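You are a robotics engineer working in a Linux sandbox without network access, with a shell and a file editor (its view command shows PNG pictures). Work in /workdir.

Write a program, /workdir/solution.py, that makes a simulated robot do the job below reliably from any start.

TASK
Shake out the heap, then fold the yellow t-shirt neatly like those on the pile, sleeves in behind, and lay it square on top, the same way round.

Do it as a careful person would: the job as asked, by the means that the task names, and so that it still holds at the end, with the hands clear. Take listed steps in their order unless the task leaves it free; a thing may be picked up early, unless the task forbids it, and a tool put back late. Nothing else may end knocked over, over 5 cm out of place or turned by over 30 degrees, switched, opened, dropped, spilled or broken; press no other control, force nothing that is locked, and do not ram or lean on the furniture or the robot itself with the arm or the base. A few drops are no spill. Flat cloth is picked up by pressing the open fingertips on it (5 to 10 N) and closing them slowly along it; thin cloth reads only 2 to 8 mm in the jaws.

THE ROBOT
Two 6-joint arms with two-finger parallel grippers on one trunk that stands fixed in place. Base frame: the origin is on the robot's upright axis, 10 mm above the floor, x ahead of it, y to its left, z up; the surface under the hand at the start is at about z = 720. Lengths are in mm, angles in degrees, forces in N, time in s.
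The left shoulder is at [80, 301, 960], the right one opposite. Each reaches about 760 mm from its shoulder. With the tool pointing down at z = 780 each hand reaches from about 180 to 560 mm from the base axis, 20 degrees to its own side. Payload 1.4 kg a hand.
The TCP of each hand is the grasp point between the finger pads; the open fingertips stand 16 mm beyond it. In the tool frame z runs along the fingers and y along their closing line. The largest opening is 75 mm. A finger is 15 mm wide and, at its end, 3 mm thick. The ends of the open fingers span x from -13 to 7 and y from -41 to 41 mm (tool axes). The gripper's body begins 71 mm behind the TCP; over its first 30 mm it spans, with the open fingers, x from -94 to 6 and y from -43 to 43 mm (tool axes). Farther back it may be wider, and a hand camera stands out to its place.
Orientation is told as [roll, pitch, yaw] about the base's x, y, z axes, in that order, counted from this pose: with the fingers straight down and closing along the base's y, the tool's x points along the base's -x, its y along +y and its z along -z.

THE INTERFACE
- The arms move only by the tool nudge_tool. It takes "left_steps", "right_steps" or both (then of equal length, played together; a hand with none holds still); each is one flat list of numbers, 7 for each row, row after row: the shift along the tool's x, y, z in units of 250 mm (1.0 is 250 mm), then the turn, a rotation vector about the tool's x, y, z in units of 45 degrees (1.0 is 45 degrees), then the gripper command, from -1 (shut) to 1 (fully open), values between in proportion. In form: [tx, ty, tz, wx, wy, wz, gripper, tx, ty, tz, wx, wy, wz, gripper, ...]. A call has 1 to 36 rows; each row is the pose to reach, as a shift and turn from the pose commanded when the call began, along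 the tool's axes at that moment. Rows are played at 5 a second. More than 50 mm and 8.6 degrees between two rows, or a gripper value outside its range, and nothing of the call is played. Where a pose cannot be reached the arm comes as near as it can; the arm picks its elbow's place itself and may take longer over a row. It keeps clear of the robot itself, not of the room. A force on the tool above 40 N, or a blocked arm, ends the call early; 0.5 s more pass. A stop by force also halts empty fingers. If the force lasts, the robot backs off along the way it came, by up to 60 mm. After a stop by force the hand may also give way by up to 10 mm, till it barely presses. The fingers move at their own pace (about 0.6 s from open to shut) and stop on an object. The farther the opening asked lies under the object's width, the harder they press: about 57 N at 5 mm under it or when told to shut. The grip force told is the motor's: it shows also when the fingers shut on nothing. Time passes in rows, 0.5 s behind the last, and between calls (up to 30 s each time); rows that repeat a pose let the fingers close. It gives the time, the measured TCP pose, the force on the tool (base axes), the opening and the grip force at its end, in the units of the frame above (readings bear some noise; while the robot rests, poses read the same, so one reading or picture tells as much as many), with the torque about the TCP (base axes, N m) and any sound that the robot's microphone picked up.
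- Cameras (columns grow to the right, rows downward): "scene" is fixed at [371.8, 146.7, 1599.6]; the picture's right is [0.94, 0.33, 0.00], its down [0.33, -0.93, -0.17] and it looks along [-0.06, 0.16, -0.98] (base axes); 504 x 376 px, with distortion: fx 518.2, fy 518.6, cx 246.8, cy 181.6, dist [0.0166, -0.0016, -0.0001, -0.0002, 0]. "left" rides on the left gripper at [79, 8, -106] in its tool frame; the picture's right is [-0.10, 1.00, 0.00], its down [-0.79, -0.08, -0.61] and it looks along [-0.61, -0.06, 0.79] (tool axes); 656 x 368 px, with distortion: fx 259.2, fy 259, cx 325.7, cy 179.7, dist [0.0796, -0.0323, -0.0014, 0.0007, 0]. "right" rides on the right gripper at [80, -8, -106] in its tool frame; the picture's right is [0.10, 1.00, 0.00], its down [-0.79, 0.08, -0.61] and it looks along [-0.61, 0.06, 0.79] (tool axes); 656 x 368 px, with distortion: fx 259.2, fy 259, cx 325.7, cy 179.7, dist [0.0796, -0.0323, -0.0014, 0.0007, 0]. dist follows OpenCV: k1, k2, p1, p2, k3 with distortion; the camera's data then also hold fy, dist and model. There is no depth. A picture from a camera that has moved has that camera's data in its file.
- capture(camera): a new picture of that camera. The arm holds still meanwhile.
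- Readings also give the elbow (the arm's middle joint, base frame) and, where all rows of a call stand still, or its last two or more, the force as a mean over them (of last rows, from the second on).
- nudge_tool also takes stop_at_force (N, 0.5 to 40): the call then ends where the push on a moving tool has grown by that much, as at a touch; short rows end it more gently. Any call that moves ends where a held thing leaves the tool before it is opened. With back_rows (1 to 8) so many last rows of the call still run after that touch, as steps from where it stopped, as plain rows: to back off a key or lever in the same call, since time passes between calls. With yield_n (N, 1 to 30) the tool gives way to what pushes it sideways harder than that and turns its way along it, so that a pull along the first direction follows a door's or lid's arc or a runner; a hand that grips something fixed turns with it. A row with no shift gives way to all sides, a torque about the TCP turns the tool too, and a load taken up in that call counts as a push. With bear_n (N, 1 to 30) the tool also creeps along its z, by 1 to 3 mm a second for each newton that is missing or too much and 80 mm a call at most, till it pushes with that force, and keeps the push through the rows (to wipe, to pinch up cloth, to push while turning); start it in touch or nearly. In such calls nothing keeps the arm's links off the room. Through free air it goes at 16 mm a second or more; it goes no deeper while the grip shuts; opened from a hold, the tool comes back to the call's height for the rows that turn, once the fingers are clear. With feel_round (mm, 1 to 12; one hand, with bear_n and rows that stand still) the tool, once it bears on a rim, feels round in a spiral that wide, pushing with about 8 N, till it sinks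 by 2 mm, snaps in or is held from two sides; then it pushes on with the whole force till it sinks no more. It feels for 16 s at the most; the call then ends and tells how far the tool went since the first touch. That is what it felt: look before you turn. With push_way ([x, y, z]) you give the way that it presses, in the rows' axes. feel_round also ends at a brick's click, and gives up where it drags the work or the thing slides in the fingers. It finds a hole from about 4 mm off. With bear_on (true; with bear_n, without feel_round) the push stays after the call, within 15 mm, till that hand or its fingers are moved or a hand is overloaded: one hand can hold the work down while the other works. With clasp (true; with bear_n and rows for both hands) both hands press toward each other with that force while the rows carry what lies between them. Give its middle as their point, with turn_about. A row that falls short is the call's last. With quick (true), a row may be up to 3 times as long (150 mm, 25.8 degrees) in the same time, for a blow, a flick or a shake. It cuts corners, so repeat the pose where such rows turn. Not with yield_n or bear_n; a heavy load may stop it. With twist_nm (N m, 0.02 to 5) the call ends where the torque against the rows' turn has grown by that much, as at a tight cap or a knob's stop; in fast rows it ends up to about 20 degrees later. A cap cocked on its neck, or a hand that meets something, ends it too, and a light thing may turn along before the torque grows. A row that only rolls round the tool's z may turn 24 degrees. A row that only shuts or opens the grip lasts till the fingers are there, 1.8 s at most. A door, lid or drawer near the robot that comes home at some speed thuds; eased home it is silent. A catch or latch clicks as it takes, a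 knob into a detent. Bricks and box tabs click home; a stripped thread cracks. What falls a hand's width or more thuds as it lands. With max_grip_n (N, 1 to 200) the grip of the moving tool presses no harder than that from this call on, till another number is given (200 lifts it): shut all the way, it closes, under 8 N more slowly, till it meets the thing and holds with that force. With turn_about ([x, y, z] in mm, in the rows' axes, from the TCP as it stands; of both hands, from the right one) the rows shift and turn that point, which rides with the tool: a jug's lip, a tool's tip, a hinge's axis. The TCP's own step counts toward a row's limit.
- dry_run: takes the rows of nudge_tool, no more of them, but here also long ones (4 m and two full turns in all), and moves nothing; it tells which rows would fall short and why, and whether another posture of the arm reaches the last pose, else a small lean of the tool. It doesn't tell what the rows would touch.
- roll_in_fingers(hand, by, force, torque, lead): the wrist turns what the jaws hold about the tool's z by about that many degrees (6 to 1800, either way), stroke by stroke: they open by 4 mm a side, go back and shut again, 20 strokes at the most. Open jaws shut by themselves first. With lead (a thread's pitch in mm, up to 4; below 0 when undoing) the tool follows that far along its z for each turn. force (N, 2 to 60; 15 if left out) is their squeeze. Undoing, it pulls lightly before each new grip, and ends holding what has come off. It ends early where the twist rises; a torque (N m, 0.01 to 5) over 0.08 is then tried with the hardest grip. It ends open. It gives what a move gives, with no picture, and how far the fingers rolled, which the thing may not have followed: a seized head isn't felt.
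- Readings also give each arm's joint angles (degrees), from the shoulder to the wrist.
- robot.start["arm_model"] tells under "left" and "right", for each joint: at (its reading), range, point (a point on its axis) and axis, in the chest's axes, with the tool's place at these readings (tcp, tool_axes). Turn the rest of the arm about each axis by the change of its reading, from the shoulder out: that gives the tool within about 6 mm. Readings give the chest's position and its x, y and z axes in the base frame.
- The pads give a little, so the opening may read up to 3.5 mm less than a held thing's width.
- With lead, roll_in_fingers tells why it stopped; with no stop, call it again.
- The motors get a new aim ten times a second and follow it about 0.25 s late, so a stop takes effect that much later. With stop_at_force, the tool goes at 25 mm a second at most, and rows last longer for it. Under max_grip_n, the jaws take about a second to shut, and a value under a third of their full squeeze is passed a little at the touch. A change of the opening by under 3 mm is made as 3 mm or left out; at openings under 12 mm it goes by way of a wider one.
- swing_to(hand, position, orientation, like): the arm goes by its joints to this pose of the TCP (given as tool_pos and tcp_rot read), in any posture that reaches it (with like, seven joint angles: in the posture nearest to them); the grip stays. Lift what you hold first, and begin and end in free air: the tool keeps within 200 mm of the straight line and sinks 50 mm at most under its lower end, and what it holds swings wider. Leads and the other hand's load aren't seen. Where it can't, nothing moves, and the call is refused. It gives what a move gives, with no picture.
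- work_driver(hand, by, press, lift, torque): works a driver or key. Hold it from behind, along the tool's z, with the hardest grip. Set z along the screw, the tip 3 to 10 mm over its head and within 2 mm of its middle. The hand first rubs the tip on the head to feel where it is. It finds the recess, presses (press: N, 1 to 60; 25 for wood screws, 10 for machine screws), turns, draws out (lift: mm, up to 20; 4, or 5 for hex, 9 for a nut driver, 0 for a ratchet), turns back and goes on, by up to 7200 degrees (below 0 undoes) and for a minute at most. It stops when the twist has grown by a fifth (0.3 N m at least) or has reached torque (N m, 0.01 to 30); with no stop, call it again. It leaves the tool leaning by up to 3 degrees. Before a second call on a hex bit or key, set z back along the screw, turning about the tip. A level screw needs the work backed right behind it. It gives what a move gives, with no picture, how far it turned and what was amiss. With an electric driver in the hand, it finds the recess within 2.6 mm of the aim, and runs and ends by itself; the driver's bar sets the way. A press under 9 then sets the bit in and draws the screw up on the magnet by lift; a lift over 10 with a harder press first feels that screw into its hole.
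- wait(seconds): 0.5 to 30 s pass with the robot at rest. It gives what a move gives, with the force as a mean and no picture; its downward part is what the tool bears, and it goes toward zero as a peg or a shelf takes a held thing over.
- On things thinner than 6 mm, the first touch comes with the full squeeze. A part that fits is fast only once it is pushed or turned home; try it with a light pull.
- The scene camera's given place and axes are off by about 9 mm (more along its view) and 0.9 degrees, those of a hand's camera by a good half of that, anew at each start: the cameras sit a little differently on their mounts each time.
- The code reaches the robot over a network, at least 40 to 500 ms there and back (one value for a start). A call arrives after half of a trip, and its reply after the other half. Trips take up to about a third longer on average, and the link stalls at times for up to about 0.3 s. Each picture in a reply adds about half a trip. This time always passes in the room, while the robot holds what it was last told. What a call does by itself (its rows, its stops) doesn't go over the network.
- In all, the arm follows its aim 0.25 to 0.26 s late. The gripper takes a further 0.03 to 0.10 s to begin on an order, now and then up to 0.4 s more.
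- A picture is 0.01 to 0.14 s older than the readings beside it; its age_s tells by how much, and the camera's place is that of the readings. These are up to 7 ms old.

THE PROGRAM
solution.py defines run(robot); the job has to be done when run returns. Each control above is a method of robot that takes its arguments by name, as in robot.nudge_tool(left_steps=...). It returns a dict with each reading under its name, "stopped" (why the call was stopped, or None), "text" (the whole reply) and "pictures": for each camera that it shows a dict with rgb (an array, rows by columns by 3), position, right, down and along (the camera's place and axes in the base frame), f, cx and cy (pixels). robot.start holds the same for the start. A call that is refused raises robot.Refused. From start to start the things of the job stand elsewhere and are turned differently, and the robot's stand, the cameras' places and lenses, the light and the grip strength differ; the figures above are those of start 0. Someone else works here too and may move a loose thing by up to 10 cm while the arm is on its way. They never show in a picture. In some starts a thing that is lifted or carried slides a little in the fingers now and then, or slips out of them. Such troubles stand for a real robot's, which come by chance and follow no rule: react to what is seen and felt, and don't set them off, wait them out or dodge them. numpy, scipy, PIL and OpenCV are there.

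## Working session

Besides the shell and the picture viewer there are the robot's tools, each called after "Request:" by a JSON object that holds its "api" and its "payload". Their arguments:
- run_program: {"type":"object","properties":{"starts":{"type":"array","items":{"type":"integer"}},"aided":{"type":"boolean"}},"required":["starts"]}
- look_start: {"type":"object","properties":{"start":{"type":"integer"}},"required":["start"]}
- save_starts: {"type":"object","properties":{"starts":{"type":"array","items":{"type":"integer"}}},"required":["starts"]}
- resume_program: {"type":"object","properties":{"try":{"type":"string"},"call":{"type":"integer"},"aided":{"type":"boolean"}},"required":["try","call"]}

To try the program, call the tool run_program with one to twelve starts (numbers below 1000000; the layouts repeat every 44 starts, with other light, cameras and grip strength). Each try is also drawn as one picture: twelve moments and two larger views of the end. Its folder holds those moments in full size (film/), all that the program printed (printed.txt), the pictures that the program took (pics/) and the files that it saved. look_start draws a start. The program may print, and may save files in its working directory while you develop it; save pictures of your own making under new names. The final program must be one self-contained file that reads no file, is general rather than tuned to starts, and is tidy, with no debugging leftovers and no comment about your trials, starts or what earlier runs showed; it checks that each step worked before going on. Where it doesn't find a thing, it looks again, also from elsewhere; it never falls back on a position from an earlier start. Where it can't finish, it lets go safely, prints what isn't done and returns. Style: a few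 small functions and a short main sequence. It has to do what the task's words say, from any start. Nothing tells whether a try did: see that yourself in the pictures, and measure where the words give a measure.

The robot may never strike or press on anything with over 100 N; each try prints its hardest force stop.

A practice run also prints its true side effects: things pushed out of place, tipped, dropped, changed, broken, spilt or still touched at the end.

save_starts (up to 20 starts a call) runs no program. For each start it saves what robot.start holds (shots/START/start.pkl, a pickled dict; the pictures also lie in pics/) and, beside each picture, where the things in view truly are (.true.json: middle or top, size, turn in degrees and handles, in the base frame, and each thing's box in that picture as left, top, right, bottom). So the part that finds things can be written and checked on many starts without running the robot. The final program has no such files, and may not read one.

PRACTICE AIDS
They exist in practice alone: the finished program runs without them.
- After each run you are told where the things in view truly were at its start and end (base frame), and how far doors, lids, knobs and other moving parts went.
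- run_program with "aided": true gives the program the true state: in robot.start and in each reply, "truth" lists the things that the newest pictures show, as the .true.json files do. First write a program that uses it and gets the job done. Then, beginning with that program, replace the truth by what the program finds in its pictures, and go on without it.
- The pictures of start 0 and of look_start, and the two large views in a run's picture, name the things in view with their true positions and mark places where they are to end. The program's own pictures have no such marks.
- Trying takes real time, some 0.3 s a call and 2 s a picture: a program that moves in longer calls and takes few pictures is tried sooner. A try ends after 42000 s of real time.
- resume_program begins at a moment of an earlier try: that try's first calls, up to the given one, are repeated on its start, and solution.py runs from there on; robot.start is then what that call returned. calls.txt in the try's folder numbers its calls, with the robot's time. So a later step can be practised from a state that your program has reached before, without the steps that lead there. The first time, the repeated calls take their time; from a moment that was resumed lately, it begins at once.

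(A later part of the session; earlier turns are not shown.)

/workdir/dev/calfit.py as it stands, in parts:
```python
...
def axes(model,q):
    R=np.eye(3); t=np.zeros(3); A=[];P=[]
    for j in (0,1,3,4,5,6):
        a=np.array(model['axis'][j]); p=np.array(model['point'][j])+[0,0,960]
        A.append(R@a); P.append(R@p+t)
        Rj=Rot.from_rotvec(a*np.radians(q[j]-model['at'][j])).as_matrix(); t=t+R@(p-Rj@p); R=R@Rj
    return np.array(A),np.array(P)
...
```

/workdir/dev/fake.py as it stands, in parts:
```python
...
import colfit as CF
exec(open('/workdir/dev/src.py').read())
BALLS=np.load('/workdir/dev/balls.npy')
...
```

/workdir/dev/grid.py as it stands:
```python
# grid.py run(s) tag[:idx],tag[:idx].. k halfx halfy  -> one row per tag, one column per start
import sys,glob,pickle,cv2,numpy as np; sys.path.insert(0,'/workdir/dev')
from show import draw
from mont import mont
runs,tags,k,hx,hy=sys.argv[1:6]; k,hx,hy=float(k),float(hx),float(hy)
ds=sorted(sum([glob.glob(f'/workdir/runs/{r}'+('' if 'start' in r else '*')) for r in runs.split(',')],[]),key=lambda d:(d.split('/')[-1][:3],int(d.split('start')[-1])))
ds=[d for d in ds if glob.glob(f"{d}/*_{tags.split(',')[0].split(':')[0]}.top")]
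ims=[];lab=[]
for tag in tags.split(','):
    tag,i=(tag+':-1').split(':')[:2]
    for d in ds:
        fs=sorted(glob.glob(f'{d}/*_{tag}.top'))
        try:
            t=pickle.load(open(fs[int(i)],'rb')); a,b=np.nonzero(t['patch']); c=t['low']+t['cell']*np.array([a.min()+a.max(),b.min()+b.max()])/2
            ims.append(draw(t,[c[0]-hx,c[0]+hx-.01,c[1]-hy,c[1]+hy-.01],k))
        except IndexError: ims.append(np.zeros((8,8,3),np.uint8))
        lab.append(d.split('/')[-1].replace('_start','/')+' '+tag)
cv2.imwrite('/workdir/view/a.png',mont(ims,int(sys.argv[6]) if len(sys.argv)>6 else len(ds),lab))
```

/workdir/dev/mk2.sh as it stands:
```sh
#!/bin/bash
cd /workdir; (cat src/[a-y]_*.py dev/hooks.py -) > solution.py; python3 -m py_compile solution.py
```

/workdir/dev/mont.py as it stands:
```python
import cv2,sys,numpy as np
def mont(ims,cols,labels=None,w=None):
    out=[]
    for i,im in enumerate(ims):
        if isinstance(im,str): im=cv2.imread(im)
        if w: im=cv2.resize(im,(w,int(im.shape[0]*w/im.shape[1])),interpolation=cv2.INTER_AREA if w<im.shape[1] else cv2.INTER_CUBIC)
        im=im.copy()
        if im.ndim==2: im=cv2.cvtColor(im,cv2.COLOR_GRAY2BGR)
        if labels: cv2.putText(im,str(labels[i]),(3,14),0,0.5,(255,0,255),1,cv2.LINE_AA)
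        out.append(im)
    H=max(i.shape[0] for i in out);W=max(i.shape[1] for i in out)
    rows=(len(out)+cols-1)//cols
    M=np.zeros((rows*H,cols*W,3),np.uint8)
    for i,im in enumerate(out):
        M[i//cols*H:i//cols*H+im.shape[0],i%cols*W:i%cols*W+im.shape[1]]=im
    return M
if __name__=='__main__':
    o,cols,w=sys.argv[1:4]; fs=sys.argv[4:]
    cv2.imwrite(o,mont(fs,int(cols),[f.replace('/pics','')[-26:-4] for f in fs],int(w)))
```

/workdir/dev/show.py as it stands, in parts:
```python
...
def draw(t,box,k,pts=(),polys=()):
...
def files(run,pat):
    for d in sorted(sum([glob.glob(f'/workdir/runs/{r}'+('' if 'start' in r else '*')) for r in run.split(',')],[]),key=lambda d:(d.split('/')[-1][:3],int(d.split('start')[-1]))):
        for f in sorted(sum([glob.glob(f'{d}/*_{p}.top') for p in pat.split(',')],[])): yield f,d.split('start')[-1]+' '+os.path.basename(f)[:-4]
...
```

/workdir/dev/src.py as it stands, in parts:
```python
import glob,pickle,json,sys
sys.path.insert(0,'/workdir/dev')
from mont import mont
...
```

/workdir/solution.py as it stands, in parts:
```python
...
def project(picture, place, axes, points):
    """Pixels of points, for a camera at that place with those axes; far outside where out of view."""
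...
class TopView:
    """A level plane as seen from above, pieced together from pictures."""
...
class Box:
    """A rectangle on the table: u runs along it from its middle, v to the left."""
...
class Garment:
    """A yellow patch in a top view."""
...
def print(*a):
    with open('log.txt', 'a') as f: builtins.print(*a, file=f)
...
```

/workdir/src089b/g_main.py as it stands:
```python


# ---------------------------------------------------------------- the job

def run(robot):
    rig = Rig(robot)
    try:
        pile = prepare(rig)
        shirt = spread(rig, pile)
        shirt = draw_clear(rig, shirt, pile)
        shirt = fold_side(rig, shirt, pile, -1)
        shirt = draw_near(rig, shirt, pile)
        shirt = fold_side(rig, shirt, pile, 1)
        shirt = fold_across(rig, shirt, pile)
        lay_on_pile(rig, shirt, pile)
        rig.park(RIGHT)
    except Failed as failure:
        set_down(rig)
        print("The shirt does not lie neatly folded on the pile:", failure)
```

View /workdir/view/a.png

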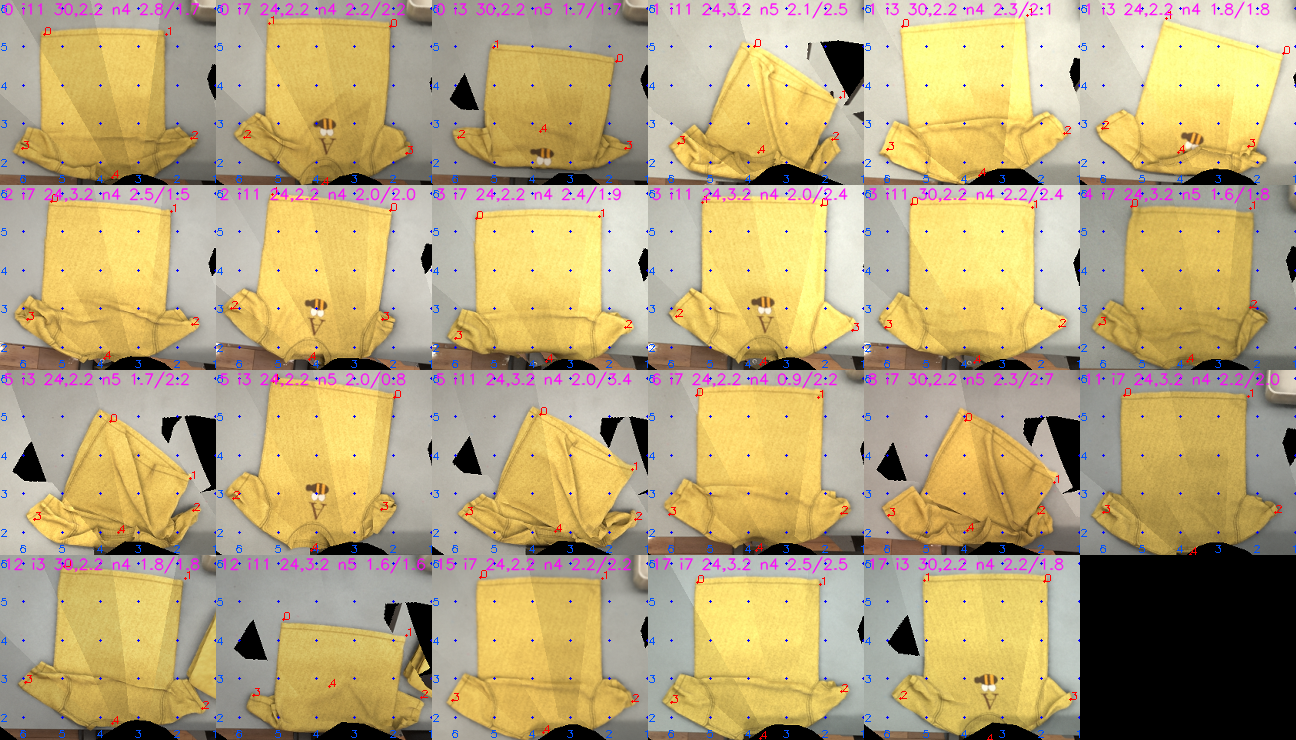

